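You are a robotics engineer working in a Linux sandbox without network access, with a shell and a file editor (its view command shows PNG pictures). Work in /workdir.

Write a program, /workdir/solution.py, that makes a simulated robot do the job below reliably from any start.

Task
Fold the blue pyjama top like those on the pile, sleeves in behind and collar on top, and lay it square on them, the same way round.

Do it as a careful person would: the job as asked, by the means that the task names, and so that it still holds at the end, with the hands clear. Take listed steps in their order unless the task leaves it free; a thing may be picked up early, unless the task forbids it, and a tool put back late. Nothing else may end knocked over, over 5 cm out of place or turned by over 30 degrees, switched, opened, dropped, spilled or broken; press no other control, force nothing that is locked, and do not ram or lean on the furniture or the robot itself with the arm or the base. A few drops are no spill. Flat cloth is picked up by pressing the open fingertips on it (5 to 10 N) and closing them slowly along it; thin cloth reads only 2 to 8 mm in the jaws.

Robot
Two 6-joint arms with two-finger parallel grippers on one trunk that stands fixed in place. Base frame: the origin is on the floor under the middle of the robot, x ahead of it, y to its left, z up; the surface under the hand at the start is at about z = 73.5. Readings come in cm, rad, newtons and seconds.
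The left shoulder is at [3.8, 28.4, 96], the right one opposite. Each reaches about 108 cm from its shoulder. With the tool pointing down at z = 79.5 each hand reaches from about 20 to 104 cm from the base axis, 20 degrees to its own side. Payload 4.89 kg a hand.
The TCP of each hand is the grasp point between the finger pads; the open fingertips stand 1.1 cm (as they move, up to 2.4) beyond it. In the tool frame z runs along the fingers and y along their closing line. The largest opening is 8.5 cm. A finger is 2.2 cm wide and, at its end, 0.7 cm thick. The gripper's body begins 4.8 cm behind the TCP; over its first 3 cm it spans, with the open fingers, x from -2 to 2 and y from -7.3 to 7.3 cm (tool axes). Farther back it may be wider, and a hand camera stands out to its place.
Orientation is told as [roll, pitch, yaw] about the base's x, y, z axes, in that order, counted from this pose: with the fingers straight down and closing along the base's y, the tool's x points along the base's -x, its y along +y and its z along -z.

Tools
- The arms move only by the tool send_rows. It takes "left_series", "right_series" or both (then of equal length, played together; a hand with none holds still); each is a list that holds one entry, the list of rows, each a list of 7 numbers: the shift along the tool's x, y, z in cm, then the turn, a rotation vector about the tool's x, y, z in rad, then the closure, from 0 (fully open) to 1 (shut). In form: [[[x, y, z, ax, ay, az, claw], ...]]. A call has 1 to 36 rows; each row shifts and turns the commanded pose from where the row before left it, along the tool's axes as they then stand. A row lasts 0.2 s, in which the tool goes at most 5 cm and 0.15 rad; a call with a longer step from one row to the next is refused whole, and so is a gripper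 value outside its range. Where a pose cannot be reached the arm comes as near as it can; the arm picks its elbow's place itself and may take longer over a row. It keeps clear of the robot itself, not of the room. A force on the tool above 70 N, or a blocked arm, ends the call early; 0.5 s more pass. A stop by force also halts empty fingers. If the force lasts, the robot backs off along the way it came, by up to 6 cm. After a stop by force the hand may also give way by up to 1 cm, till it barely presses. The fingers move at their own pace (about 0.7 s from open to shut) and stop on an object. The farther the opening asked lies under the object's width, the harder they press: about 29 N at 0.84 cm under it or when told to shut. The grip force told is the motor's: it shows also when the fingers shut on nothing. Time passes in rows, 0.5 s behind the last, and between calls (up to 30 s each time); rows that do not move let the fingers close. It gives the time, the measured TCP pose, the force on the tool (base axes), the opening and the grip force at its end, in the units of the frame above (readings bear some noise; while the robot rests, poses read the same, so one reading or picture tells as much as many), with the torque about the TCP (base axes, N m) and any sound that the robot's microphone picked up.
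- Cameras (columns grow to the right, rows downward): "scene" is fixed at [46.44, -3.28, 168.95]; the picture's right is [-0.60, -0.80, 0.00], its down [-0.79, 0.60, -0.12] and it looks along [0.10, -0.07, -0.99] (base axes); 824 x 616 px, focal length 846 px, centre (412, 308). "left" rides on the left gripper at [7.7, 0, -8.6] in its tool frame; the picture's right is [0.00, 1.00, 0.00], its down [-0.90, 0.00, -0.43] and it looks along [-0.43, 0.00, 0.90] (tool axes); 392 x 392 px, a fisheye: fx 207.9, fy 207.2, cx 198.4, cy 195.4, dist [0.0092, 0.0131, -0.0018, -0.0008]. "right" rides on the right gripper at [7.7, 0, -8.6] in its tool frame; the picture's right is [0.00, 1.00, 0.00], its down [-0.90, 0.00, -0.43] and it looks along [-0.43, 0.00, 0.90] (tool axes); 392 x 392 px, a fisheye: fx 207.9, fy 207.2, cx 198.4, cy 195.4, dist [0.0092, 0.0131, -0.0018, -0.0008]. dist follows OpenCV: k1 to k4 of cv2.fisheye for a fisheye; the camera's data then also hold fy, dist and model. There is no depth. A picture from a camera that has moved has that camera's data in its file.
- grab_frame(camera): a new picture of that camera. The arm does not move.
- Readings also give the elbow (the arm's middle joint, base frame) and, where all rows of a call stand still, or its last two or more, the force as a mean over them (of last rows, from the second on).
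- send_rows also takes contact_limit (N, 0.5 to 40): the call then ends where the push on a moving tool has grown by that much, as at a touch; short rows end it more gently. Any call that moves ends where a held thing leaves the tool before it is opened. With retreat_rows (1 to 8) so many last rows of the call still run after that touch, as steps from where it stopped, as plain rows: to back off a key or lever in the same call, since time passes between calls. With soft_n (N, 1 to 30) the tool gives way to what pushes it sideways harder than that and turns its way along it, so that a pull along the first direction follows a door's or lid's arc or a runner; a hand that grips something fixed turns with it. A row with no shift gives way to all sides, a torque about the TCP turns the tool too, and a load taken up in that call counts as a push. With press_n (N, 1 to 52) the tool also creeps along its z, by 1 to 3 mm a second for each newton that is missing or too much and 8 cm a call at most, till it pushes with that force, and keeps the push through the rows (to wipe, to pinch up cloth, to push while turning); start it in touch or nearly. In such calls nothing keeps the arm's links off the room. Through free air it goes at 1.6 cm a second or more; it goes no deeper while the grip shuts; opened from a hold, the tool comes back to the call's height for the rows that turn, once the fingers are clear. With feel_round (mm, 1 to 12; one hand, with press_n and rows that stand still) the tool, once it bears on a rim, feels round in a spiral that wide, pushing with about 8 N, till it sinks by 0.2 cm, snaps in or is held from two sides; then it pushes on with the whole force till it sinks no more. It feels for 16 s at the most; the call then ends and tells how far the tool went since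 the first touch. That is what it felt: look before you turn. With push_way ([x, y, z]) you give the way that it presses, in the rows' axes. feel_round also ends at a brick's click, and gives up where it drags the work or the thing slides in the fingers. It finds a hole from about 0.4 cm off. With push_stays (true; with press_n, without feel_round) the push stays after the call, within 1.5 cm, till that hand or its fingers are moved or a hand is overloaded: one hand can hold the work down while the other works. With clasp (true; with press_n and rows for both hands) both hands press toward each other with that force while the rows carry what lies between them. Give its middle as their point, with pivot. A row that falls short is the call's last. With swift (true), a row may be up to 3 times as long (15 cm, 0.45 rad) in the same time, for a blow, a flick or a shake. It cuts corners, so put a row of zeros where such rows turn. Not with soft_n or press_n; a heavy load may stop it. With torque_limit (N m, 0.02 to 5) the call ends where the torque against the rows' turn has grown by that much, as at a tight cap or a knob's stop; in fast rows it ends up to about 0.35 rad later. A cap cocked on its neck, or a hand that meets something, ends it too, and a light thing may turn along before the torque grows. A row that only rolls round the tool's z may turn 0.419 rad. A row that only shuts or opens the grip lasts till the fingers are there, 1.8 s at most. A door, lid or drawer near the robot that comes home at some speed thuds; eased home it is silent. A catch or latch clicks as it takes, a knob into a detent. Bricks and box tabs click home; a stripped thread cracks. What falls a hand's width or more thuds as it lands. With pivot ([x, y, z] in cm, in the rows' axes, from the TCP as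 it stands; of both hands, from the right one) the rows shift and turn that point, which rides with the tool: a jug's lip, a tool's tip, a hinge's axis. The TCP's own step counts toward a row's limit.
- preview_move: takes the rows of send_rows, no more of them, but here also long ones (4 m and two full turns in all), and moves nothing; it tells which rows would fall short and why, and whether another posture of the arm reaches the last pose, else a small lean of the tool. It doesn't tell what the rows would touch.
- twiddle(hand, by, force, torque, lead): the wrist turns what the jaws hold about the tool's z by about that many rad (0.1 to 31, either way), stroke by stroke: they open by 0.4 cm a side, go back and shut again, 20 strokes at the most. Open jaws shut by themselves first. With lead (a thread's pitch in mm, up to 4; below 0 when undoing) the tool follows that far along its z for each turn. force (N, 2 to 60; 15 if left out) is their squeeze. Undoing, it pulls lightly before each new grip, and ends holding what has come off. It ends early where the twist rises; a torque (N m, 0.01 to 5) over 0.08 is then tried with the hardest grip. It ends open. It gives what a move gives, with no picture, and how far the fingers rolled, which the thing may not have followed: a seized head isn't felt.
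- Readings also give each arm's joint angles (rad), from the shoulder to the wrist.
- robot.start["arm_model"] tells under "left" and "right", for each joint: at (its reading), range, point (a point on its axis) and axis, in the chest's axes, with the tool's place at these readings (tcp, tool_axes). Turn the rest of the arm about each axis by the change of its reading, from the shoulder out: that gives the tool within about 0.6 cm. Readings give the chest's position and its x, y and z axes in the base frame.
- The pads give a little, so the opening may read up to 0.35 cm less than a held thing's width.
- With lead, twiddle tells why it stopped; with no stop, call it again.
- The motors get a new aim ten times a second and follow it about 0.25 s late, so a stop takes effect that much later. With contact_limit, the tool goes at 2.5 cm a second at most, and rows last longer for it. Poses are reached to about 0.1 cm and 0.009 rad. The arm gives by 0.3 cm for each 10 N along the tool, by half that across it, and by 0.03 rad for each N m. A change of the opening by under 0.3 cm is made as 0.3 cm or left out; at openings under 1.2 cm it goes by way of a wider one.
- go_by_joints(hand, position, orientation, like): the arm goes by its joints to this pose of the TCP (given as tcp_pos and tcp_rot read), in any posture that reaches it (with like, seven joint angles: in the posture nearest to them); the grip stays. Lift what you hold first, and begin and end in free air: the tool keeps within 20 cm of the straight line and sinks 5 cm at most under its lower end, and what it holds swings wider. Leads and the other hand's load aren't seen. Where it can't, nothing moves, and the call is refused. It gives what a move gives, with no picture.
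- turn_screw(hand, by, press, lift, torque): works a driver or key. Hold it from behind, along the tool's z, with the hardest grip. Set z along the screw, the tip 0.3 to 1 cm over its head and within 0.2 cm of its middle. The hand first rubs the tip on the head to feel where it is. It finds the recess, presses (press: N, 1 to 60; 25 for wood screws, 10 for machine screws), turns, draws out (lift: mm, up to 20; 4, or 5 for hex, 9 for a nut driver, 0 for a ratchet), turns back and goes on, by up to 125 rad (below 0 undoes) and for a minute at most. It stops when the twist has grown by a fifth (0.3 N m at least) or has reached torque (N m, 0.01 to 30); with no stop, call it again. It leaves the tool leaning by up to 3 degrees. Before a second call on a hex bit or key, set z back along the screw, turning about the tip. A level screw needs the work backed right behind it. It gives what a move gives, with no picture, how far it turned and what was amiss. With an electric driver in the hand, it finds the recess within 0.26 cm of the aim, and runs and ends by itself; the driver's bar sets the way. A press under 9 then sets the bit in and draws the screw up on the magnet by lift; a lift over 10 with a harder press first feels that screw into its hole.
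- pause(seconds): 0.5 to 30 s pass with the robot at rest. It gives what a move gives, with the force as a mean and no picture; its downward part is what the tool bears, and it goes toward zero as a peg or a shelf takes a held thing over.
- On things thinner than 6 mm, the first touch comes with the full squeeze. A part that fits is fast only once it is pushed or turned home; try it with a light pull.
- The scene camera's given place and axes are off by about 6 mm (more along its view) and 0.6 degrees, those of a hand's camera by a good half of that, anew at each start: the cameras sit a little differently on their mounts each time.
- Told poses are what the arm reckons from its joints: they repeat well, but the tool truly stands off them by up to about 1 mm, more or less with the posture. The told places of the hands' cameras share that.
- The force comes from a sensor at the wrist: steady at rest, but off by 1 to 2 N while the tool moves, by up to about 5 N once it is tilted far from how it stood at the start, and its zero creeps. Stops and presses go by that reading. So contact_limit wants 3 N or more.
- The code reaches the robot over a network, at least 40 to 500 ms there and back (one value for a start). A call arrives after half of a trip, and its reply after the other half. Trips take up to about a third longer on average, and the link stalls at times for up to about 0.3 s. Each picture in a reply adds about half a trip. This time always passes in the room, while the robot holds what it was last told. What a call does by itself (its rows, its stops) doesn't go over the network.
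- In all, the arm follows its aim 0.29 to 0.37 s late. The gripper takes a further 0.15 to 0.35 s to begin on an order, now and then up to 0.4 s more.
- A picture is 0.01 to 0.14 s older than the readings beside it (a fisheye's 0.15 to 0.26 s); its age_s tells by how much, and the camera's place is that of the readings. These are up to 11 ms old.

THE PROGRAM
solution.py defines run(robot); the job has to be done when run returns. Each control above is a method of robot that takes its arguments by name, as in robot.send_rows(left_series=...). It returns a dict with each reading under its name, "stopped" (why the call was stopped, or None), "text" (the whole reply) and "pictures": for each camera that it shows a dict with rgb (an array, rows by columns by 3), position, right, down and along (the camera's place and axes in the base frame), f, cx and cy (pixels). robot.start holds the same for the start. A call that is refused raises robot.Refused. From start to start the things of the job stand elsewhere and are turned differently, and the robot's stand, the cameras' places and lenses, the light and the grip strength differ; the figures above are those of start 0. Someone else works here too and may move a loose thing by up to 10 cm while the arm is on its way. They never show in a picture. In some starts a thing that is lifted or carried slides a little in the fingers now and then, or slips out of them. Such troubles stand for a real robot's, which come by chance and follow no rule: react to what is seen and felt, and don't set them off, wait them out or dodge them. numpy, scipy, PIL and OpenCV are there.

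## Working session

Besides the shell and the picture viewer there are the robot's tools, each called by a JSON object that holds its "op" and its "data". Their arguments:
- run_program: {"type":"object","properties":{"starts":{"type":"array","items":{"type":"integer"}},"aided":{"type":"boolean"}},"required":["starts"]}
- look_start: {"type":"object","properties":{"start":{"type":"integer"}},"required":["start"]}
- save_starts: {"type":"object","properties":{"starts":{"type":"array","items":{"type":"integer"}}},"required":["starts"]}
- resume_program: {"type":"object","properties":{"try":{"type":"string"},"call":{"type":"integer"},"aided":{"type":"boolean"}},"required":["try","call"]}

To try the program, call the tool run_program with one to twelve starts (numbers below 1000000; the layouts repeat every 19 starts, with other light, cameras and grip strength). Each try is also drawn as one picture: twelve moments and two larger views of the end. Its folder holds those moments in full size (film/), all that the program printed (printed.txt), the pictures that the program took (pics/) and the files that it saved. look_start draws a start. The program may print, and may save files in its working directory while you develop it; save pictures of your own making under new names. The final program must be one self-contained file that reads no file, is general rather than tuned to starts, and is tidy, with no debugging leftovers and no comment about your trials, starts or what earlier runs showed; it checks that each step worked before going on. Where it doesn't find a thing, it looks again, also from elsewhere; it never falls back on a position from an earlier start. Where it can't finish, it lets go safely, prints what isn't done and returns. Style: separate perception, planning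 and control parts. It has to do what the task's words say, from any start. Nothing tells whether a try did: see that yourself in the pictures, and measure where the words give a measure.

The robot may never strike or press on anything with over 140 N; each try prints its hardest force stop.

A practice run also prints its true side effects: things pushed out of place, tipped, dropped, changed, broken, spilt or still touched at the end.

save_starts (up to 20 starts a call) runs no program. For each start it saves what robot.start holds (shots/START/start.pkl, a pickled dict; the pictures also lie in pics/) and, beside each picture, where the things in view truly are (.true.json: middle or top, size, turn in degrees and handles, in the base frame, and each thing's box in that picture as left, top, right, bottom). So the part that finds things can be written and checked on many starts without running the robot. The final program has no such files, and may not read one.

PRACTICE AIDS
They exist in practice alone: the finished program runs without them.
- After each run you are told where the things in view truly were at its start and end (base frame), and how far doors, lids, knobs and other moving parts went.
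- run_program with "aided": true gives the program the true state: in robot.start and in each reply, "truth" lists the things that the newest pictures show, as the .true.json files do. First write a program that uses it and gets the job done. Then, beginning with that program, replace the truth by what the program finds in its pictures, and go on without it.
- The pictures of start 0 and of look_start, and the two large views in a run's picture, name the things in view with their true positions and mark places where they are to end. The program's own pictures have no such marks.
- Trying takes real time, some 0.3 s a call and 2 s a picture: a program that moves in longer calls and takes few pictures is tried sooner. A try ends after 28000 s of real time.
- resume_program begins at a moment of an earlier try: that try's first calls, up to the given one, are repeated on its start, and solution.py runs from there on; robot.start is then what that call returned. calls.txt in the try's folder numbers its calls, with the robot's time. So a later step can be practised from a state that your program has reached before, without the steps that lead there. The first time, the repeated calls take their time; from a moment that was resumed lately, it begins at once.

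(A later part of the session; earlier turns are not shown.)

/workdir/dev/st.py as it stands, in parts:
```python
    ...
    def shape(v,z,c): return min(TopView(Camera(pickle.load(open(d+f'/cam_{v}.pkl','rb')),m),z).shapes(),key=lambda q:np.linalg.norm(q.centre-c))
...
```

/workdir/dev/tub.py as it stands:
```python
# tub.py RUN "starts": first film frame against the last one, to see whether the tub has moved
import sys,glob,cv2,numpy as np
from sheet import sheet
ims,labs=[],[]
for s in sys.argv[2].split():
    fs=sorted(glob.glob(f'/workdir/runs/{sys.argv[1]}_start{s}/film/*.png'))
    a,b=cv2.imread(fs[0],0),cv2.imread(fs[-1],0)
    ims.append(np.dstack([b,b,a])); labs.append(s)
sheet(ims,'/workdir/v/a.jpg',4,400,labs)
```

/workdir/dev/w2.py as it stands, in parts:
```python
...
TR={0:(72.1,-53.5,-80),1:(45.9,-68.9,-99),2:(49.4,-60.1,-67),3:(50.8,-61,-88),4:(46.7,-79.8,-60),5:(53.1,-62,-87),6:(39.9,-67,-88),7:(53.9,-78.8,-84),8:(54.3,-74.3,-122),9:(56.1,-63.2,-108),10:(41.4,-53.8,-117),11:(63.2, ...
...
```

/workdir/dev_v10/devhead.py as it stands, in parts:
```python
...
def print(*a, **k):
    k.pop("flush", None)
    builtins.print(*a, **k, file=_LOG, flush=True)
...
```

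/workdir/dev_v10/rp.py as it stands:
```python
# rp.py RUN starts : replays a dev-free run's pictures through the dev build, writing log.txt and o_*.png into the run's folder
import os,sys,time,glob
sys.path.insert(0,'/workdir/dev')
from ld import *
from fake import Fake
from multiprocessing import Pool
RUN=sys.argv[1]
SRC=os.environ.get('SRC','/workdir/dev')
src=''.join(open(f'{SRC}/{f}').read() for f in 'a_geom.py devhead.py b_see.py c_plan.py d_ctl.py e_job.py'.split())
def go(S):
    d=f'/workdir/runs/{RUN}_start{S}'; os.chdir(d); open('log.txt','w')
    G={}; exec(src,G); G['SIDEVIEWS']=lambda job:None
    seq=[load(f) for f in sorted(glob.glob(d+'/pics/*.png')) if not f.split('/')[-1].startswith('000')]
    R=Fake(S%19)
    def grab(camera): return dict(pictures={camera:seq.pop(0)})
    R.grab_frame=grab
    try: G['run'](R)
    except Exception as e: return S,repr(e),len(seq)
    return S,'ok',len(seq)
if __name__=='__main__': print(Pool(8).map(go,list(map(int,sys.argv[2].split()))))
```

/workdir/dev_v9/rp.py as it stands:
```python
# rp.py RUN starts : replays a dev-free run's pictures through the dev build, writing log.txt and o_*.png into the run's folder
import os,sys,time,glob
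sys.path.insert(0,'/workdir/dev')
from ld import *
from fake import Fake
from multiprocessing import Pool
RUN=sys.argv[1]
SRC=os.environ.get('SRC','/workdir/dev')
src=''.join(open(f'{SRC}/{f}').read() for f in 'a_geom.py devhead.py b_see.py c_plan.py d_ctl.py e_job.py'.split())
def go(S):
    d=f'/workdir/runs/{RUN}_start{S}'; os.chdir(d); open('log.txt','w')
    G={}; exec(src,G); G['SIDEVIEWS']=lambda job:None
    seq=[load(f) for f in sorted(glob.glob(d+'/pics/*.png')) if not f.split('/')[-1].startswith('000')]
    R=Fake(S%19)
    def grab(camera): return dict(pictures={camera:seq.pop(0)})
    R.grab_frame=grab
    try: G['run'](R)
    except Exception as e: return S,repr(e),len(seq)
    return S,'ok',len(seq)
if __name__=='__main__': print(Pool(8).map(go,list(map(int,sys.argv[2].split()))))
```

{"op": "run_program", "data": {"starts": [198,199,200,201,202,203,204,205,206,207,208,209], "aided": false}}

```text
start 198: the program ran to its end; ended at 271 s after 117 calls; force stops 0; side effects: none; picture: runs/030_start198/film.png
truly, at the start (base frame, cm): blue pyjama top middle [57.6, -18.6, 77.0], its own corners (two of the hem, then the upper outer ends) [[58.4, -23.2, 73.8], [58.8, -19.1, 73.6], [64.6, -13.7, 73.6], [47.4, -21.1, 73.6]], the middle of its top edge [55.9, -13.4, 74.1], 20% lying open
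truly, at the end (base frame, cm): blue pyjama top middle [52.8, -72.6, 78.9], its own corners (two of the hem, then the upper outer ends) [[61.5, -72.2, 78.5], [57.1, -77.9, 78.6], [53.5, -75.1, 78.8], [56.2, -77.3, 79.8]], the middle of its top edge [63.8, -77.7, 77.8], 31% lying open
truly, parts that move: front half of the grey paperback book turns from 0 (shut) to 180 (open) degrees: -0 at the start, -0 to -0 on the way, -0 at the end; cover of the grey paperback book turns from 0 (shut) to 180 (open) degrees: -0 at the start, -0 to -0 on the way, -0 at the end

start 199: the program ran to its end; ended at 297 s after 113 calls; force stops 0; side effects: none; picture: runs/030_start199/film.png
truly, at the start (base frame, cm): blue pyjama top middle [48.9, -7.7, 77.0], its own corners (two of the hem, then the upper outer ends) [[50.5, -12.1, 73.8], [50.2, -7.9, 73.6], [54.9, -1.6, 73.6], [39.4, -11.9, 73.6]], the middle of its top edge [46.3, -2.8, 74.2], 20% lying open; folded pyjama top middle [56.1, -63.2, 76.6], turned -108.0 degrees; folded pyjama top middle [55.9, -62.7, 74.5], turned -111.0 degrees; laundry tub middle [78.7, 9.0, 75.7], turned -86.0 degrees; cover of the grey paperback book middle [78.0, 42.0, 106.9], turned to -0.0 degrees (shut 0.0, open 180.0); front half of the grey paperback book middle [78.0, 42.0, 106.4], turned to -0.0 degrees (shut 0.0, open 180.0); grey paperback book middle [78.0, 42.0, 105.5], turned -84.0 degrees
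truly, at the end (base frame, cm): blue pyjama top middle [55.3, -62.2, 78.9], its own corners (two of the hem, then the upper outer ends) [[63.1, -61.7, 78.5], [61.3, -66.4, 78.5], [57.5, -62.4, 78.9], [59.8, -66.0, 79.5]], the middle of its top edge [66.6, -65.2, 77.8], 29% lying open; cover of the grey paperback book middle [78.0, 42.0, 106.9], turned to -0.0 degrees (shut 0.0, open 180.0); front half of the grey paperback book middle [78.0, 42.0, 106.4], turned to -0.0 degrees (shut 0.0, open 180.0); grey paperback book middle [78.0, 42.0, 105.5], turned -84.0 degrees
truly, parts that move: cover of the grey paperback book turns from 0 (shut) to 180 (open) degrees: -0 at the start, -0 to -0 on the way, -0 at the end; front half of the grey paperback book turns from 0 (shut) to 180 (open) degrees: -0 at the start, -0 to -0 on the way, -0 at the end

start 200: the program ran to its end; ended at 378 s after 149 calls; force stops 0; side effects: none; picture: runs/030_start200/film.png
truly, at the start (base frame, cm): blue pyjama top middle [39.3, -14.1, 77.0], its own corners (two of the hem, then the upper outer ends) [[38.5, -18.7, 73.8], [40.4, -15.0, 73.6], [47.6, -11.9, 73.6], [28.9, -13.0, 73.6]], the middle of its top edge [39.5, -8.6, 74.2], 20% lying open; cover of the grey paperback book middle [73.0, 47.0, 106.9], turned to -0.0 degrees (shut 0.0, open 180.0); front half of the grey paperback book middle [73.0, 47.0, 106.4], turned to -0.0 degrees (shut 0.0, open 180.0); grey paperback book middle [73.0, 47.0, 105.5], turned -84.0 degrees; folded pyjama top middle [41.4, -53.8, 76.6], turned -117.0 degrees; folded pyjama top middle [41.2, -53.0, 74.5], turned -119.0 degrees; laundry tub middle [73.7, 14.0, 75.7], turned -86.0 degrees
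truly, at the end (base frame, cm): blue pyjama top middle [40.1, -52.8, 78.8], its own corners (two of the hem, then the upper outer ends) [[49.0, -51.5, 78.6], [45.2, -57.9, 78.4], [39.5, -54.3, 78.5], [44.8, -57.9, 79.7]], the middle of its top edge [50.7, -58.3, 77.9], 30% lying open; cover of the grey paperback book middle [73.0, 47.0, 106.9], turned to -0.0 degrees (shut 0.0, open 180.0); front half of the grey paperback book middle [73.0, 47.0, 106.4], turned to -0.0 degrees (shut 0.0, open 180.0); grey paperback book middle [73.0, 47.0, 105.5], turned -84.0 degrees; folded pyjama top middle [41.4, -53.9, 76.6], turned -117.0 degrees; folded pyjama top middle [41.2, -53.0, 74.5], turned -120.0 degrees
truly, parts that move: cover of the grey paperback book turns from 0 (shut) to 180 (open) degrees: -0 at the start, -0 to -0 on the way, -0 at the end; front half of the grey paperback book turns from 0 (shut) to 180 (open) degrees: -0 at the start, -0 to -0 on the way, -0 at the end

start 201: the program ran to its end; ended at 313 s after 113 calls; force stops 0; side effects: none; picture: runs/030_start201/film.png
truly, at the start (base frame, cm): blue pyjama top middle [53.5, -12.6, 77.0], its own corners (two of the hem, then the upper outer ends) [[55.3, -16.9, 73.8], [54.8, -12.7, 73.6], [59.3, -6.2, 73.6], [44.1, -17.2, 73.6]], the middle of its top edge [50.8, -7.8, 74.1], 21% lying open; folded pyjama top middle [63.2, -69.3, 76.6], turned -89.0 degrees; folded pyjama top middle [63.1, -68.9, 74.5], turned -91.0 degrees; laundry tub middle [88.7, 9.0, 75.7], turned -86.0 degrees
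truly, at the end (base frame, cm): blue pyjama top middle [62.5, -69.3, 78.9], its own corners (two of the hem, then the upper outer ends) [[70.3, -65.2, 78.5], [69.0, -71.7, 78.8], [63.8, -72.8, 78.6], [69.1, -69.2, 78.3]], the middle of its top edge [74.0, -69.5, 77.8], 30% lying open

start 202: the program ran to its end; ended at 272 s after 118 calls; force stops 0; side effects: none; picture: runs/030_start202/film.png
truly, at the start (base frame, cm): blue pyjama top middle [62.2, -2.1, 77.0], its own corners (two of the hem, then the upper outer ends) [[64.1, -6.3, 73.8], [63.5, -2.2, 73.6], [67.6, 4.5, 73.6], [53.0, -7.2, 73.6]], the middle of its top edge [59.1, 2.5, 74.2], 20% lying open; folded pyjama top middle [56.6, -54.4, 76.6], turned -74.0 degrees; folded pyjama top middle [56.4, -53.6, 74.5], turned -77.0 degrees
truly, at the end (base frame, cm): blue pyjama top middle [55.7, -54.3, 78.9], its own corners (two of the hem, then the upper outer ends) [[61.5, -49.5, 79.0], [62.8, -54.2, 78.4], [57.7, -53.5, 78.5], [57.8, -49.3, 79.6]], the middle of its top edge [67.2, -52.2, 77.8], 29% lying open; folded pyjama top middle [56.6, -54.4, 76.6], turned -74.0 degrees
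truly, parts that move: cover of the grey paperback book turns from 0 (shut) to 180 (open) degrees: -0 at the start, -0 to -0 on the way, -0 at the end; front half of the grey paperback book turns from 0 (shut) to 180 (open) degrees: -0 at the start, -0 to -0 on the way, -0 at the end

start 203: the program ran to its end; ended at 269 s after 110 calls; force stops 0; side effects: none; picture: runs/030_start203/film.png
truly, at the start (base frame, cm): blue pyjama top middle [51.6, -5.0, 77.0], its own corners (two of the hem, then the upper outer ends) [[53.4, -9.2, 73.8], [52.9, -5.1, 73.6], [57.2, 1.5, 73.6], [42.2, -9.7, 73.6]], the middle of its top edge [48.7, -0.2, 74.2], 20% lying open; cover of the grey paperback book middle [83.0, 47.0, 106.9], turned to -0.0 degrees (shut 0.0, open 180.0); front half of the grey paperback book middle [83.0, 47.0, 106.4], turned to -0.0 degrees (shut 0.0, open 180.0); grey paperback book middle [83.0, 47.0, 105.5], turned -84.0 degrees; laundry tub middle [83.7, 14.0, 75.7], turned -86.0 degrees; folded pyjama top middle [50.5, -65.3, 76.6], turned -94.0 degrees; folded pyjama top middle [50.4, -65.3, 74.5], turned -96.0 degrees
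truly, at the end (base frame, cm): blue pyjama top middle [49.7, -65.5, 78.9], its own corners (two of the hem, then the upper outer ends) [[57.8, -61.9, 78.5], [56.3, -68.2, 78.5], [50.9, -66.4, 78.1], [53.1, -69.8, 79.6]], the middle of its top edge [61.9, -66.8, 77.7], 30% lying open
truly, parts that move: cover of the grey paperback book turns from 0 (shut) to 180 (open) degrees: -0 at the start, -0 to -0 on the way, -0 at the end; front half of the grey paperback book turns from 0 (shut) to 180 (open) degrees: -0 at the start, -0 to -0 on the way, -0 at the end

start 204: the program ran to its end; ended at 274 s after 113 calls; force stops 0; side effects: none; picture: runs/030_start204/film.png
truly, at the start (base frame, cm): blue pyjama top middle [39.5, -2.9, 77.0], its own corners (two of the hem, then the upper outer ends) [[41.8, -6.9, 73.8], [40.8, -2.8, 73.6], [44.2, 4.3, 73.6], [30.9, -8.8, 73.6]], the middle of its top edge [36.0, 1.4, 74.2], 20% lying open; folded pyjama top middle [41.6, -55.1, 76.6], turned -69.0 degrees; folded pyjama top middle [41.3, -54.7, 74.5], turned -72.0 degrees; cover of the grey paperback book middle [73.0, 47.0, 106.9], turned to -0.0 degrees (shut 0.0, open 180.0); front half of the grey paperback book middle [73.0, 47.0, 106.4], turned to -0.0 degrees (shut 0.0, open 180.0); grey paperback book middle [73.0, 47.0, 105.5], turned -84.0 degrees; laundry tub middle [73.7, 14.0, 75.7], turned -86.0 degrees
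truly, at the end (base frame, cm): blue pyjama top middle [40.5, -55.9, 79.0], its own corners (two of the hem, then the upper outer ends) [[46.4, -50.6, 78.3], [47.2, -57.3, 78.4], [42.3, -51.7, 79.0], [47.2, -57.5, 79.5]], the middle of its top edge [52.4, -53.2, 77.8], 30% lying open; cover of the grey paperback book middle [73.0, 47.0, 106.9], turned to -0.0 degrees (shut 0.0, open 180.0); front half of the grey paperback book middle [73.0, 47.0, 106.4], turned to -0.0 degrees (shut 0.0, open 180.0); grey paperback book middle [73.0, 47.0, 105.5], turned -84.0 degrees; folded pyjama top middle [41.6, -55.1, 76.6], turned -69.0 degrees; folded pyjama top middle [41.3, -54.7, 74.5], turned -72.0 degrees
truly, parts that move: cover of the grey paperback book turns from 0 (shut) to 180 (open) degrees: -0 at the start, -0 to -0 on the way, -0 at the end; front half of the grey paperback book turns from 0 (shut) to 180 (open) degrees: -0 at the start, -0 to -0 on the way, -0 at the end

start 205: the program ran to its end; ended at 323 s after 138 calls; force stops 0; side effects: none; picture: runs/030_start205/film.png
truly, at the start (base frame, cm): blue pyjama top middle [64.7, -24.5, 77.0], its own corners (two of the hem, then the upper outer ends) [[66.6, -28.7, 73.8], [66.0, -24.6, 73.6], [70.0, -17.9, 73.6], [55.5, -29.7, 73.6]], the middle of its top edge [61.6, -19.9, 74.1], 20% lying open; folded pyjama top middle [65.5, -72.1, 76.6], turned -105.0 degrees; folded pyjama top middle [65.3, -71.9, 74.5], turned -107.0 degrees
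truly, at the end (base frame, cm): blue pyjama top middle [64.4, -71.7, 79.0], its own corners (two of the hem, then the upper outer ends) [[72.9, -69.1, 78.4], [69.8, -76.1, 78.8], [67.1, -73.2, 79.1], [67.5, -76.3, 79.5]], the middle of its top edge [75.8, -74.6, 77.8], 29% lying open
truly, parts that move: front half of the grey paperback book turns from 0 (shut) to 180 (open) degrees: -0 at the start, -0 to -0 on the way, -0 at the end; cover of the grey paperback book turns from 0 (shut) to 180 (open) degrees: -0 at the start, -0 to -0 on the way, -0 at the end

start 206: the program ran to its end; ended at 265 s after 111 calls; force stops 0; side effects: none; picture: runs/030_start206/film.png
truly, at the start (base frame, cm): blue pyjama top middle [54.1, -12.5, 77.0], its own corners (two of the hem, then the upper outer ends) [[53.1, -17.0, 73.8], [55.1, -13.3, 73.6], [62.4, -10.5, 73.6], [43.8, -10.9, 73.6]], the middle of its top edge [54.5, -6.9, 74.1], 21% lying open; folded pyjama top middle [53.2, -64.1, 76.6], turned -104.0 degrees; folded pyjama top middle [53.0, -63.9, 74.5], turned -106.0 degrees; cover of the grey paperback book middle [83.0, 37.0, 106.9], turned to -0.0 degrees (shut 0.0, open 180.0); front half of the grey paperback book middle [83.0, 37.0, 106.4], turned to -0.0 degrees (shut 0.0, open 180.0); grey paperback book middle [83.0, 37.0, 105.5], turned -84.0 degrees; laundry tub middle [83.7, 4.0, 75.7], turned -86.0 degrees
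truly, at the end (base frame, cm): blue pyjama top middle [52.0, -63.4, 78.9], its own corners (two of the hem, then the upper outer ends) [[59.5, -61.9, 78.6], [58.0, -67.3, 78.6], [56.4, -61.9, 78.7], [56.9, -67.8, 79.3]], the middle of its top edge [63.9, -65.9, 77.8], 29% lying open
truly, parts that move: cover of the grey paperback book turns from 0 (shut) to 180 (open) degrees: -0 at the start, -0 to -0 on the way, -0 at the end; front half of the grey paperback book turns from 0 (shut) to 180 (open) degrees: -0 at the start, -0 to -0 on the way, -0 at the end

start 207: the program ran to its end; ended at 275 s after 114 calls; force stops 0; side effects: none; picture: runs/030_start207/film.png
truly, at the start (base frame, cm): blue pyjama top middle [65.8, -14.6, 77.0], its own corners (two of the hem, then the upper outer ends) [[67.3, -19.0, 73.8], [67.1, -14.9, 73.6], [72.0, -8.7, 73.6], [56.1, -18.6, 73.6]], the middle of its top edge [63.4, -9.7, 74.1], 20% lying open; folded pyjama top middle [55.1, -51.1, 76.6], turned -92.0 degrees; folded pyjama top middle [54.9, -51.0, 74.5], turned -95.0 degrees
truly, at the end (base frame, cm): blue pyjama top middle [55.0, -51.5, 79.0], its own corners (two of the hem, then the upper outer ends) [[64.2, -47.1, 78.3], [62.5, -54.1, 79.1], [57.7, -49.5, 78.3], [58.6, -55.3, 79.3]], the middle of its top edge [65.6, -52.2, 77.3], 28% lying open; folded pyjama top middle [54.0, -51.7, 76.6], turned -93.0 degrees; folded pyjama top middle [54.5, -51.3, 74.5], turned -95.0 degrees

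start 208: the program ran to its end; ended at 395 s after 146 calls; force stops 0; side effects: none; picture: runs/030_start208/film.png
truly, at the start (base frame, cm): blue pyjama top middle [60.8, -42.9, 77.0], its own corners (two of the hem, then the upper outer ends) [[60.8, -47.6, 73.8], [62.0, -43.6, 73.6], [68.5, -39.2, 73.6], [50.4, -43.7, 73.6]], the middle of its top edge [60.0, -37.5, 74.1], 21% lying open; grey paperback book middle [93.0, 17.0, 105.5], turned -84.0 degrees; front half of the grey paperback book middle [93.0, 17.0, 106.4], turned to -0.0 degrees (shut 0.0, open 180.0); cover of the grey paperback book middle [93.0, 17.0, 106.9], turned to -0.0 degrees (shut 0.0, open 180.0)
truly, at the end (base frame, cm): blue pyjama top middle [69.2, -93.6, 78.9], its own corners (two of the hem, then the upper outer ends) [[75.9, -90.6, 78.6], [75.6, -96.8, 78.5], [71.7, -92.1, 78.2], [73.8, -94.9, 79.2]], the middle of its top edge [81.5, -91.6, 77.7], 31% lying open
truly, parts that move: front half of the grey paperback book turns from 0 (shut) to 180 (open) degrees: -0 at the start, -0 to -0 on the way, -0 at the end; cover of the grey paperback book turns from 0 (shut) to 180 (open) degrees: -0 at the start, -0 to -0 on the way, -0 at the end

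start 209: the program ran to its end; ended at 260 s after 111 calls; force stops 0; side effects: none; picture: runs/030_start209/film.png
truly, at the start (base frame, cm): blue pyjama top middle [66.6, -9.2, 77.0], its own corners (two of the hem, then the upper outer ends) [[67.8, -13.6, 73.8], [67.9, -9.5, 73.6], [73.1, -3.5, 73.6], [56.7, -12.6, 73.6]], the middle of its top edge [64.4, -4.1, 74.1], 21% lying open; folded pyjama top middle [72.1, -53.5, 76.6], turned -80.0 degrees; folded pyjama top middle [72.0, -52.6, 74.5], turned -82.0 degrees
truly, at the end (base frame, cm): blue pyjama top middle [70.6, -53.2, 79.0], its own corners (two of the hem, then the upper outer ends) [[77.5, -47.7, 78.4], [78.1, -55.2, 78.5], [72.0, -54.4, 78.5], [76.1, -54.0, 79.3]], the middle of its top edge [81.9, -50.4, 77.8], 29% lying open
```

```bash
cd /workdir/dev; S="198 199 200 201 202 203 204 205 206 207 208 209"; for s in $S; do echo "== $s"; cat ../runs/030_start$s/printed.txt; done; python3 rp.py 030 "$S" 2>&1 | tail -30; python3 tub.py 030 "$S" 2>&1 | tail -14; python3 w2.py 030 "$S" last 2>&1 | tail -14
```

```text
== 198
== 199
== 200
== 201
== 202
== 203
== 204
== 205
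== 206
== 207
== 208
== 209
[(198, 'ok', 0), (199, 'ok', 0), (200, 'ok', 0), (201, 'ok', 0), (202, 'ok', 0), (203, 'ok', 0), (204, 'ok', 0), (205, 'ok', 0), (206, 'ok', 0), (207, 'ok', 0), (208, 'ok', 0), (209, 'ok', 0)]
```

View /workdir/v/a.jpg

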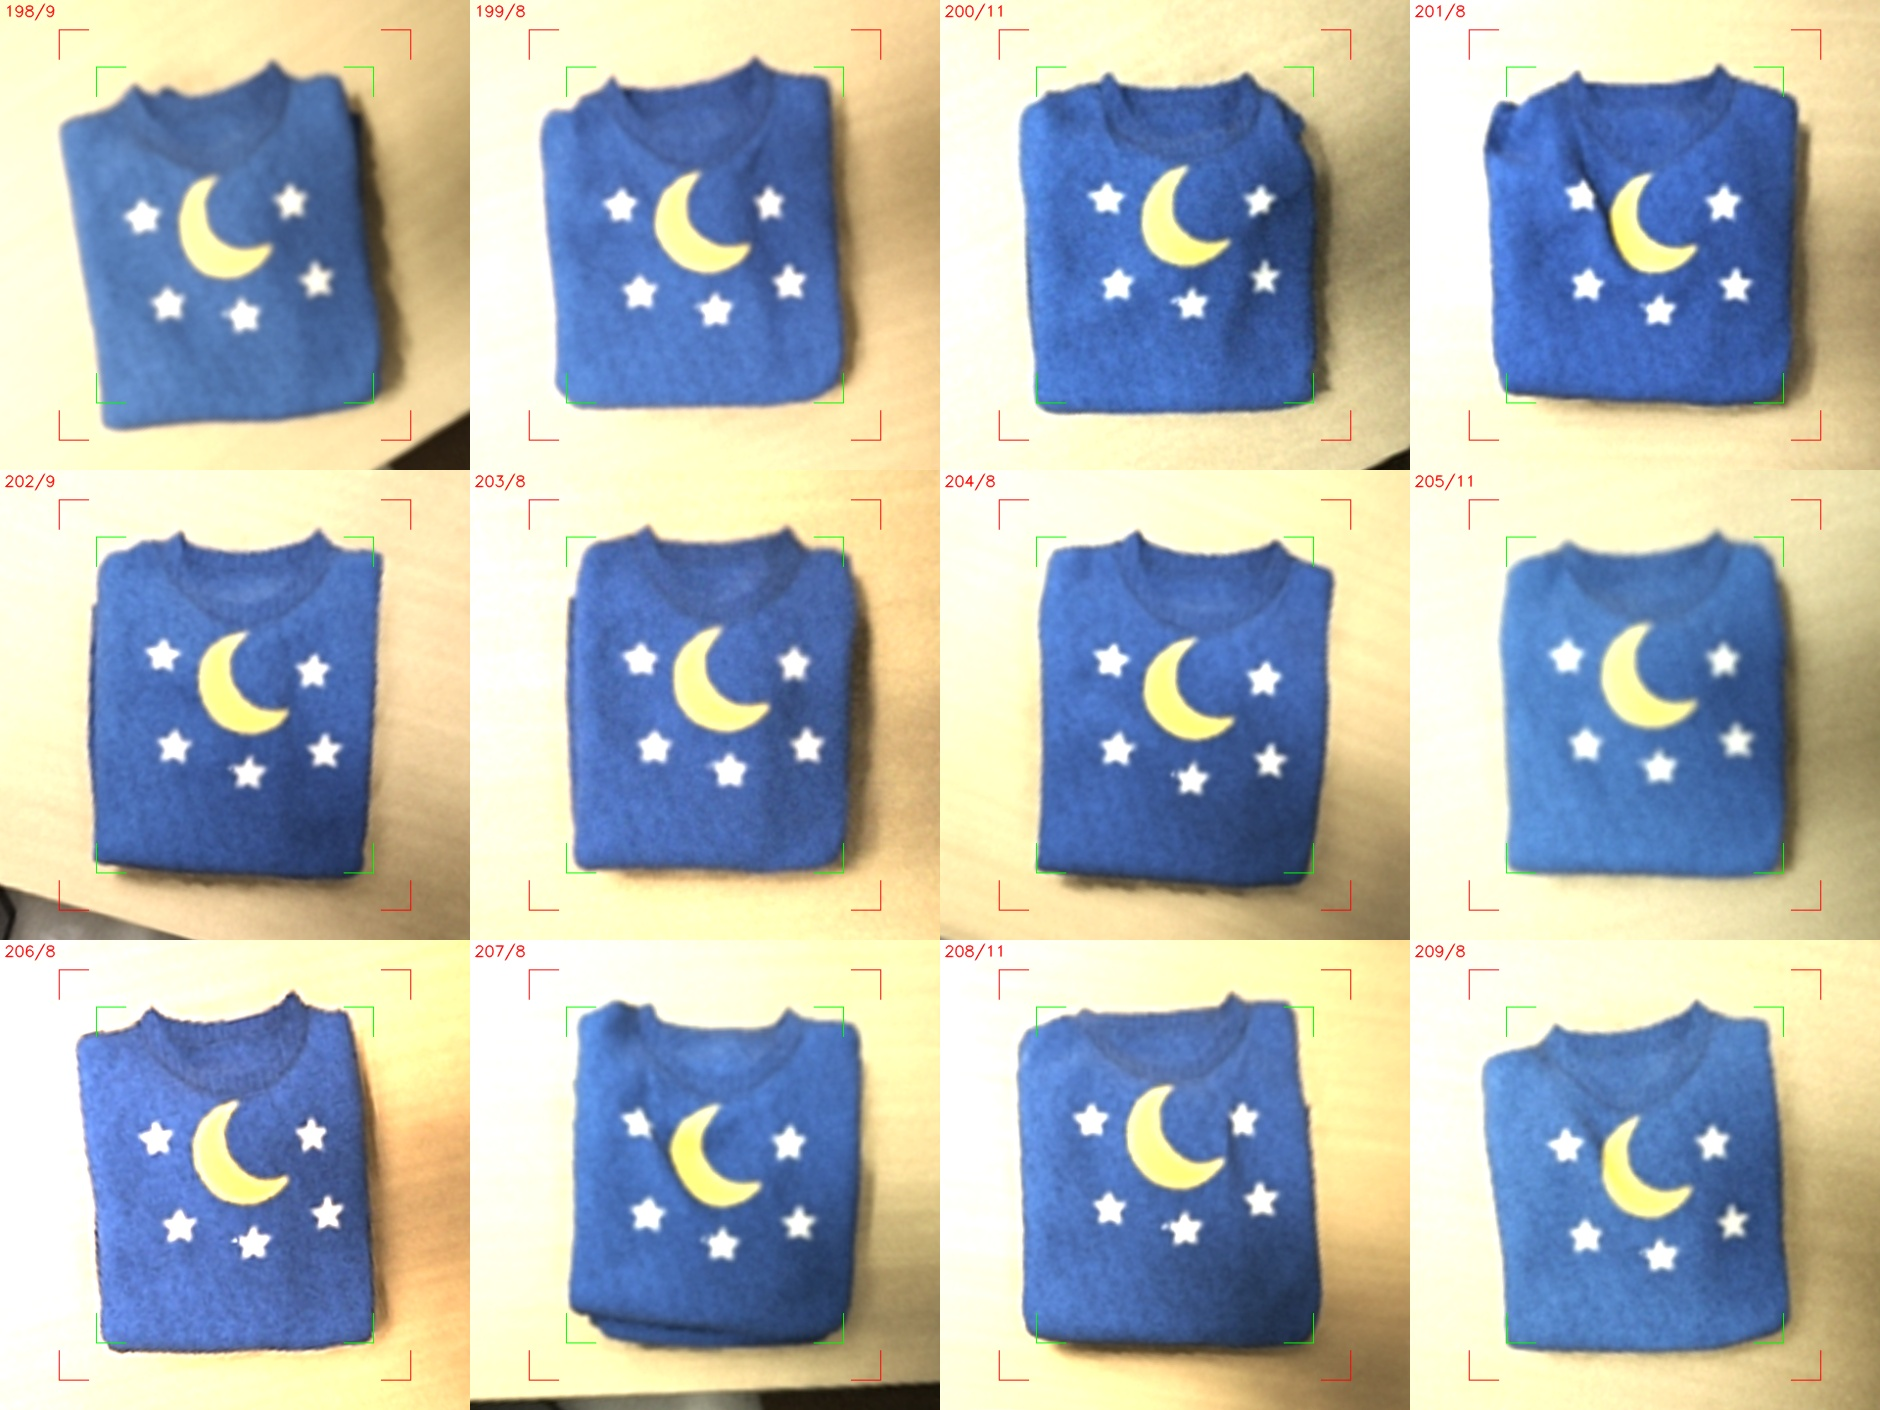

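```bash
cd /workdir/dev; cat w2.py; cat st.py; cat tub.py; ls ../runs/030_start207 ../runs/030_start207/film
```

```text
# w2.py RUN "starts" [last]: placements, turned into the pile's frame, with the true top item drawn
import sys,cv2,numpy as np,os,pickle,re
from sheet import sheet
os.makedirs('/tmp/sm_start70',exist_ok=True); os.chdir('/tmp/sm_start70')
TR={0:(72.1,-53.5,-80),1:(45.9,-68.9,-99),2:(49.4,-60.1,-67),3:(50.8,-61,-88),4:(46.7,-79.8,-60),5:(53.1,-62,-87),6:(39.9,-67,-88),7:(53.9,-78.8,-84),8:(54.3,-74.3,-122),9:(56.1,-63.2,-108),10:(41.4,-53.8,-117),11:(63.2,-69.3,-89),12:(56.6,-54.4,-74),15:(65.5,-72.1,-105),16:(53.2,-64.1,-104),17:(55.1,-51.1,-92),13:(50.5,-65.3,-94),14:(41.6,-55.1,-69),18:(70.1,-93.9,-82)}
G={}; exec(open('/workdir/solution.py').read(),G); globals().update({k:G[k] for k in 'Frame Camera direction'.split()})
num=lambda l:[float(x) for x in re.findall(r'-?\d+\.?\d*(?:e-?\d+)?',l)]
run=sys.argv[1]; ims,labs=[],[]
for s in sys.argv[2].split():
    d=f'/workdir/runs/{run}_start{s}/'; v=0; got=[]
    for l in open(d+'log.txt'):
        if l.startswith('VIEW'): v=int(l.split()[1])
        if l.startswith('MOUNT'): m=np.array(num(l)[1:8])/[1,1,1,57,57,57,100]
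        if l.startswith('PILE'): p=num(l)
        if l.startswith('STACK'): got.append(v)
    if not got: continue
    v=got[-1 if len(sys.argv)>3 else 0]
    F=Frame(p[6:8],direction(np.radians(p[9]+90))) if len(p)>9 and p[8]>76 else Frame(p[:2],direction(np.radians(p[2])))
    if int(s)%19 in TR: t=TR[int(s)%19]; F=Frame(t[:2],direction(np.radians(t[2]+90)))
    cam=Camera(pickle.load(open(d+f'cam_{v}.pkl','rb')),m); k=15; n=16
    a,b=np.meshgrid(np.arange(n*k,-n*k,-1)/k,np.arange(n*k,-n*k,-1)/k,indexing='ij')
    uv=cam.project(np.dstack([F.at(a,b),np.full(a.shape,78.7)])).astype(np.float32)
    im=cv2.remap(cam.rgb,uv[...,0],uv[...,1],cv2.INTER_CUBIC)[...,::-1].astype(float)
    im=np.clip((im/np.median(im[200:280,100:380,0]))**1.1*175,0,255).astype(np.uint8).copy()
    for g,c in ((0,(0,255,0)),(2.5,(0,0,255))):
        for sa in (-1,1):
            for sb in (-1,1):
                q=np.array([n-sb*(9.45+g),n-sa*(11.45+g)])*k
                for e in ((sb*30,0),(0,sa*30)): cv2.line(im,tuple(q.astype(int)),tuple((q+e).astype(int)),c,1)
    ims.append(im); labs.append(f'{s}/{v}')
sheet(ims,'/workdir/v/a.jpg',4,470,labs)
# placement errors of all runs against features of the tow
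import sys,cv2,numpy as np,os,pickle,re,glob
G={}; exec(open('/workdir/solution.py').read(),G); globals().update({k:G[k] for k in 'Frame Camera direction TopView Garment heading wrap extents'.split()})
src=open('w2.py').read(); exec(src[src.index('TR='):src.index('G={}')])
num=lambda l:[float(x) for x in re.findall(r'-?\d+\.?\d*(?:e-?\d+)?',l)]
def go(d):
    s=int(d.split('start')[-1]); v=0; got=[]; pk=None; n=0
    for l in open(d+'/log.txt'):
        if l.startswith('VIEW'): v=int(l.split()[1])
        if l.startswith('MOUNT'): m=np.array(num(l)[1:8])/[1,1,1,57,57,57,100]
        if l.startswith('PACKET') and not got: pk=num(l); pv=v
        if l.startswith('TOW') and not got: tw=num(l)
        if l.startswith('INJECT'): n+=1
        if l.startswith('STACK'): got.append((v,l))
    if not got or n or 'miss' not in got[0][1]: return None
    t=TR[s%19]; F=Frame(t[:2],direction(np.radians(t[2]+90)))
    def shape(v,z,c): return min(TopView(Camera(pickle.load(open(d+f'/cam_{v}.pkl','rb')),m),z).shapes(),key=lambda q:np.linalg.norm(q.centre-c))
    a=shape(got[0][0],78.7,F.origin); b=shape(pv,75.0,np.array(pk[:2])-(11,0)); B=Frame(pk[:2],direction(pk[2]))
    def pr(q,f):
        p=f.of(q.mark_places())
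        if len(p)!=6: return None
        st=p[1:][np.argsort(p[1:,1])]; lo=st[np.argsort(st[:,0])]; up=sorted(lo[3:],key=lambda x:x[1]); mid=sorted(lo[1:3],key=lambda x:x[1])
        w=(up[1]-up[0])+(mid[1]-mid[0]); return np.degrees(np.arctan2(-w[0],w[1])),p[1:].mean(0)
    A,P=pr(a,F),pr(b,B)
    if not A or not P: return None
    e=extents(F.of(a.points),[-9,7],0); cols=extents(F.of(a.points),[-6,6],1); e0=extents(B.of(b.points),[2.5,18.5],0)
    return [s%19,int(d.split('/')[-1][:3]),s,P[0],P[1][1],A[0],A[1][1],e[0,0],e[0,1],e[1,0],e[1,1],cols[0,0],cols[1,0],tw[0],tw[4],tw[5],tw[-2],tw[-1],pk[3],pk[4],e0[1].mean()-e0[0].mean()]
if __name__=='__main__':
    from multiprocessing import Pool
    R=np.array(sorted(filter(None,Pool(8).map(go,sorted(glob.glob('/workdir/runs/02[4-9]_start*')+glob.glob('/workdir/runs/03*_start*'))))))
    np.save('/tmp/st.npy',R); np.set_printoptions(precision=1,suppress=True,linewidth=220,threshold=99999)
    print('L run s | pk turn, pk marks y | turn, marks y | foldR foldL topR topL | bottomR bottomL | cost lag14 lag21 lever trim L w skew'); print(R)
# tub.py RUN "starts": first film frame against the last one, to see whether the tub has moved
import sys,glob,cv2,numpy as np
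from sheet import sheet
ims,labs=[],[]
for s in sys.argv[2].split():
    fs=sorted(glob.glob(f'/workdir/runs/{sys.argv[1]}_start{s}/film/*.png'))
    a,b=cv2.imread(fs[0],0),cv2.imread(fs[-1],0)
    ims.append(np.dstack([b,b,a])); labs.append(s)
sheet(ims,'/workdir/v/a.jpg',4,400,labs)
../runs/030_start207:
calib.pkl
calls.txt
cam_1.pkl
cam_2.pkl
cam_3.pkl
cam_4.pkl
cam_5.pkl
cam_6.pkl
cam_7.pkl
cam_8.pkl
film
film.png
log.txt
o_1.png
o_2.png
o_3.png
o_4.png
o_5.png
o_6.png
o_7.png
o_8.png
o_end.png
pics
printed.txt
solution.py
tow.pkl

../runs/030_start207/film:
00_0s.png
01_22s.png
02_44s.png
03_61s.png
04_78s.png
05_96s.png
06_111s.png
07_135s.png
08_164s.png
09_196s.png
10_237s.png
11_275s.png
```

```bash
cd /workdir/dev; python3 st.py | awk 'NR==1 || / 30\. /'; python3 - <<'E'
import numpy as np
src=open('w2.py').read(); exec(src[src.index('TR='):src.index('G={}')])
T={198:((52.8,-72.6),(63.8,-77.7)),199:((55.3,-62.2),(66.6,-65.2)),200:((40.1,-52.8),(50.7,-58.3)),201:((62.5,-69.3),(74,-69.5)),202:((55.7,-54.3),(67.2,-52.2)),203:((49.7,-65.5),(61.9,-66.8)),204:((40.5,-55.9),(52.4,-53.2)),205:((64.4,-71.7),(75.8,-74.6)),206:((52,-63.4),(63.9,-65.9)),207:((55,-51.5),(65.6,-52.2)),208:((69.2,-93.6),(81.5,-91.6)),209:((70.6,-53.2),(81.9,-50.4))}
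for s,(m,n) in T.items():
    t=TR[s%19]; a=np.radians(t[2]+90); R=np.array([[np.cos(a),np.sin(a)],[-np.sin(a),np.cos(a)]])
    M=R@(np.array(m)-t[:2]); N=R@(np.array(n)-t[:2])
    print(s,'middle',M.round(1),'neck',N.round(1),'axis',np.degrees(np.arctan2(*(N-M)[::-1])).round(1))
E
python3 - <<'E'
import cv2,numpy as np
ims=[]
for s in (198,201,207,209):
    im=cv2.imread(f'/workdir/runs/030_start{s}/film.png'); print(im.shape)
    ims.append(im[int(im.shape[0]*.55):])
w=1500
cv2.imwrite('/workdir/v/b.jpg',np.vstack([cv2.resize(i,(w,int(i.shape[0]*w/i.shape[1]))) for i in ims]))
E
```

```text
L run s | pk turn, pk marks y | turn, marks y | foldR foldL topR topL | bottomR bottomL | cost lag14 lag21 lever trim L w skew
 [  0.   30.  209.    2.3   0.    3.1  -0.4  -9.5   9.4  -8.5  10.9 -11.3 -11.7   7.1   2.4   8.   33.2  -1.2  23.5  18.8  -0.1]
 [  8.   30.  198.    1.6   0.3   7.6   0.2  -9.7   9.1  -8.3  11.6 -11.9 -12.8   8.1   2.2   7.5  32.2  -1.1  23.8  18.4   0.6]
 [  9.   30.  199.    4.2   0.1   2.2  -0.1  -9.1  10.   -8.4  11.  -11.2 -11.6  13.5   8.7  27.1  33.5  -3.8  23.   18.6   0.6]
 [ 10.   30.  200.   -1.1   0.5   6.7   1.1  -8.7   9.9  -8.4  12.7 -11.7 -12.5   9.4   2.3   7.6  34.6  -1.1  22.9  19.3   0.6]
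 [ 11.   30.  201.    2.7  -0.7  -1.8  -0.8  -9.5   9.9 -10.   10.6 -11.3 -10.9   5.7   1.6   5.2  34.6  -0.8  23.2  19.4  -0.3]
 [ 12.   30.  202.    3.1   0.1  -4.1  -0.6  -8.5   9.5  -9.6   9.3 -11.6 -10.9   6.1   1.2   4.   31.7  -0.6  23.7  18.    0. ]
 [ 13.   30.  203.    1.7   0.1  -0.6  -1.4  -9.4   8.7 -10.    9.  -10.9 -11.    5.5   1.2   4.   31.9  -0.6  23.6  18.1   0.3]
 [ 14.   30.  204.   -0.8   0.1  -5.6  -1.1  -9.1   9.2 -10.4   9.  -12.1 -11.4  10.8   0.7   2.3  32.8  -0.3  23.2  18.3   0. ]
 [ 15.   30.  205.    1.5   0.5  -0.   -0.6  -9.2   9.1  -9.    9.4 -11.5 -11.2  23.3   3.7  12.   33.6  -1.8  22.9  18.6   0.4]
 [ 16.   30.  206.    3.7  -0.3   3.1  -0.7  -9.3   9.   -8.2  10.7 -11.5 -11.8   7.1   2.1   6.9  32.4  -1.1  23.9  18.6   0.9]
 [ 17.   30.  207.    1.1   0.6  -5.4  -0.9  -9.6   9.  -10.3   8.6 -11.3 -10.9   6.5   1.5   5.1  33.7  -0.8  22.9  18.7   0.3]
 [ 18.   30.  208.    9.1   0.8   1.8  -0.2  -9.6  10.3  -8.2  10.7 -11.4 -11.2  19.4  10.5  32.   33.7  -4.5  24.2  19.6   1.8]]
198 middle [-2.2  0.6] neck [9.9 2.2] axis 7.1
199 middle [-1.1  0.7] neck [10.6  1.3] axis 3.1
200 middle [-1.6  0.3] neck [10.3  0.2] axis -0.4
201 middle [-0.7  0. ] neck [10.8 -0.4] axis -2.0
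202 middle [-0.8  0.3] neck [10.8 -0.8] axis -5.7
203 middle [-0.8 -0.3] neck [11.5 -0.7] axis -2.1
204 middle [-1.3 -0.4] neck [10.8 -2.1] axis -8.2
205 middle [-1.2  0.1] neck [10.6  0.3] axis 0.7
206 middle [-1.3  0.4] neck [10.8  0.8] axis 2.1
207 middle [-0.1 -0.4] neck [10.5 -0.7] axis -1.8
208 middle [-0.8  0.4] neck [11.6  0.7] axis 1.2
209 middle [-1.4  0.6] neck [10.2  1.4] axis 3.9
(1000, 1280, 3)
(1000, 1280, 3)
(1000, 1280, 3)
(1000, 1280, 3)
```

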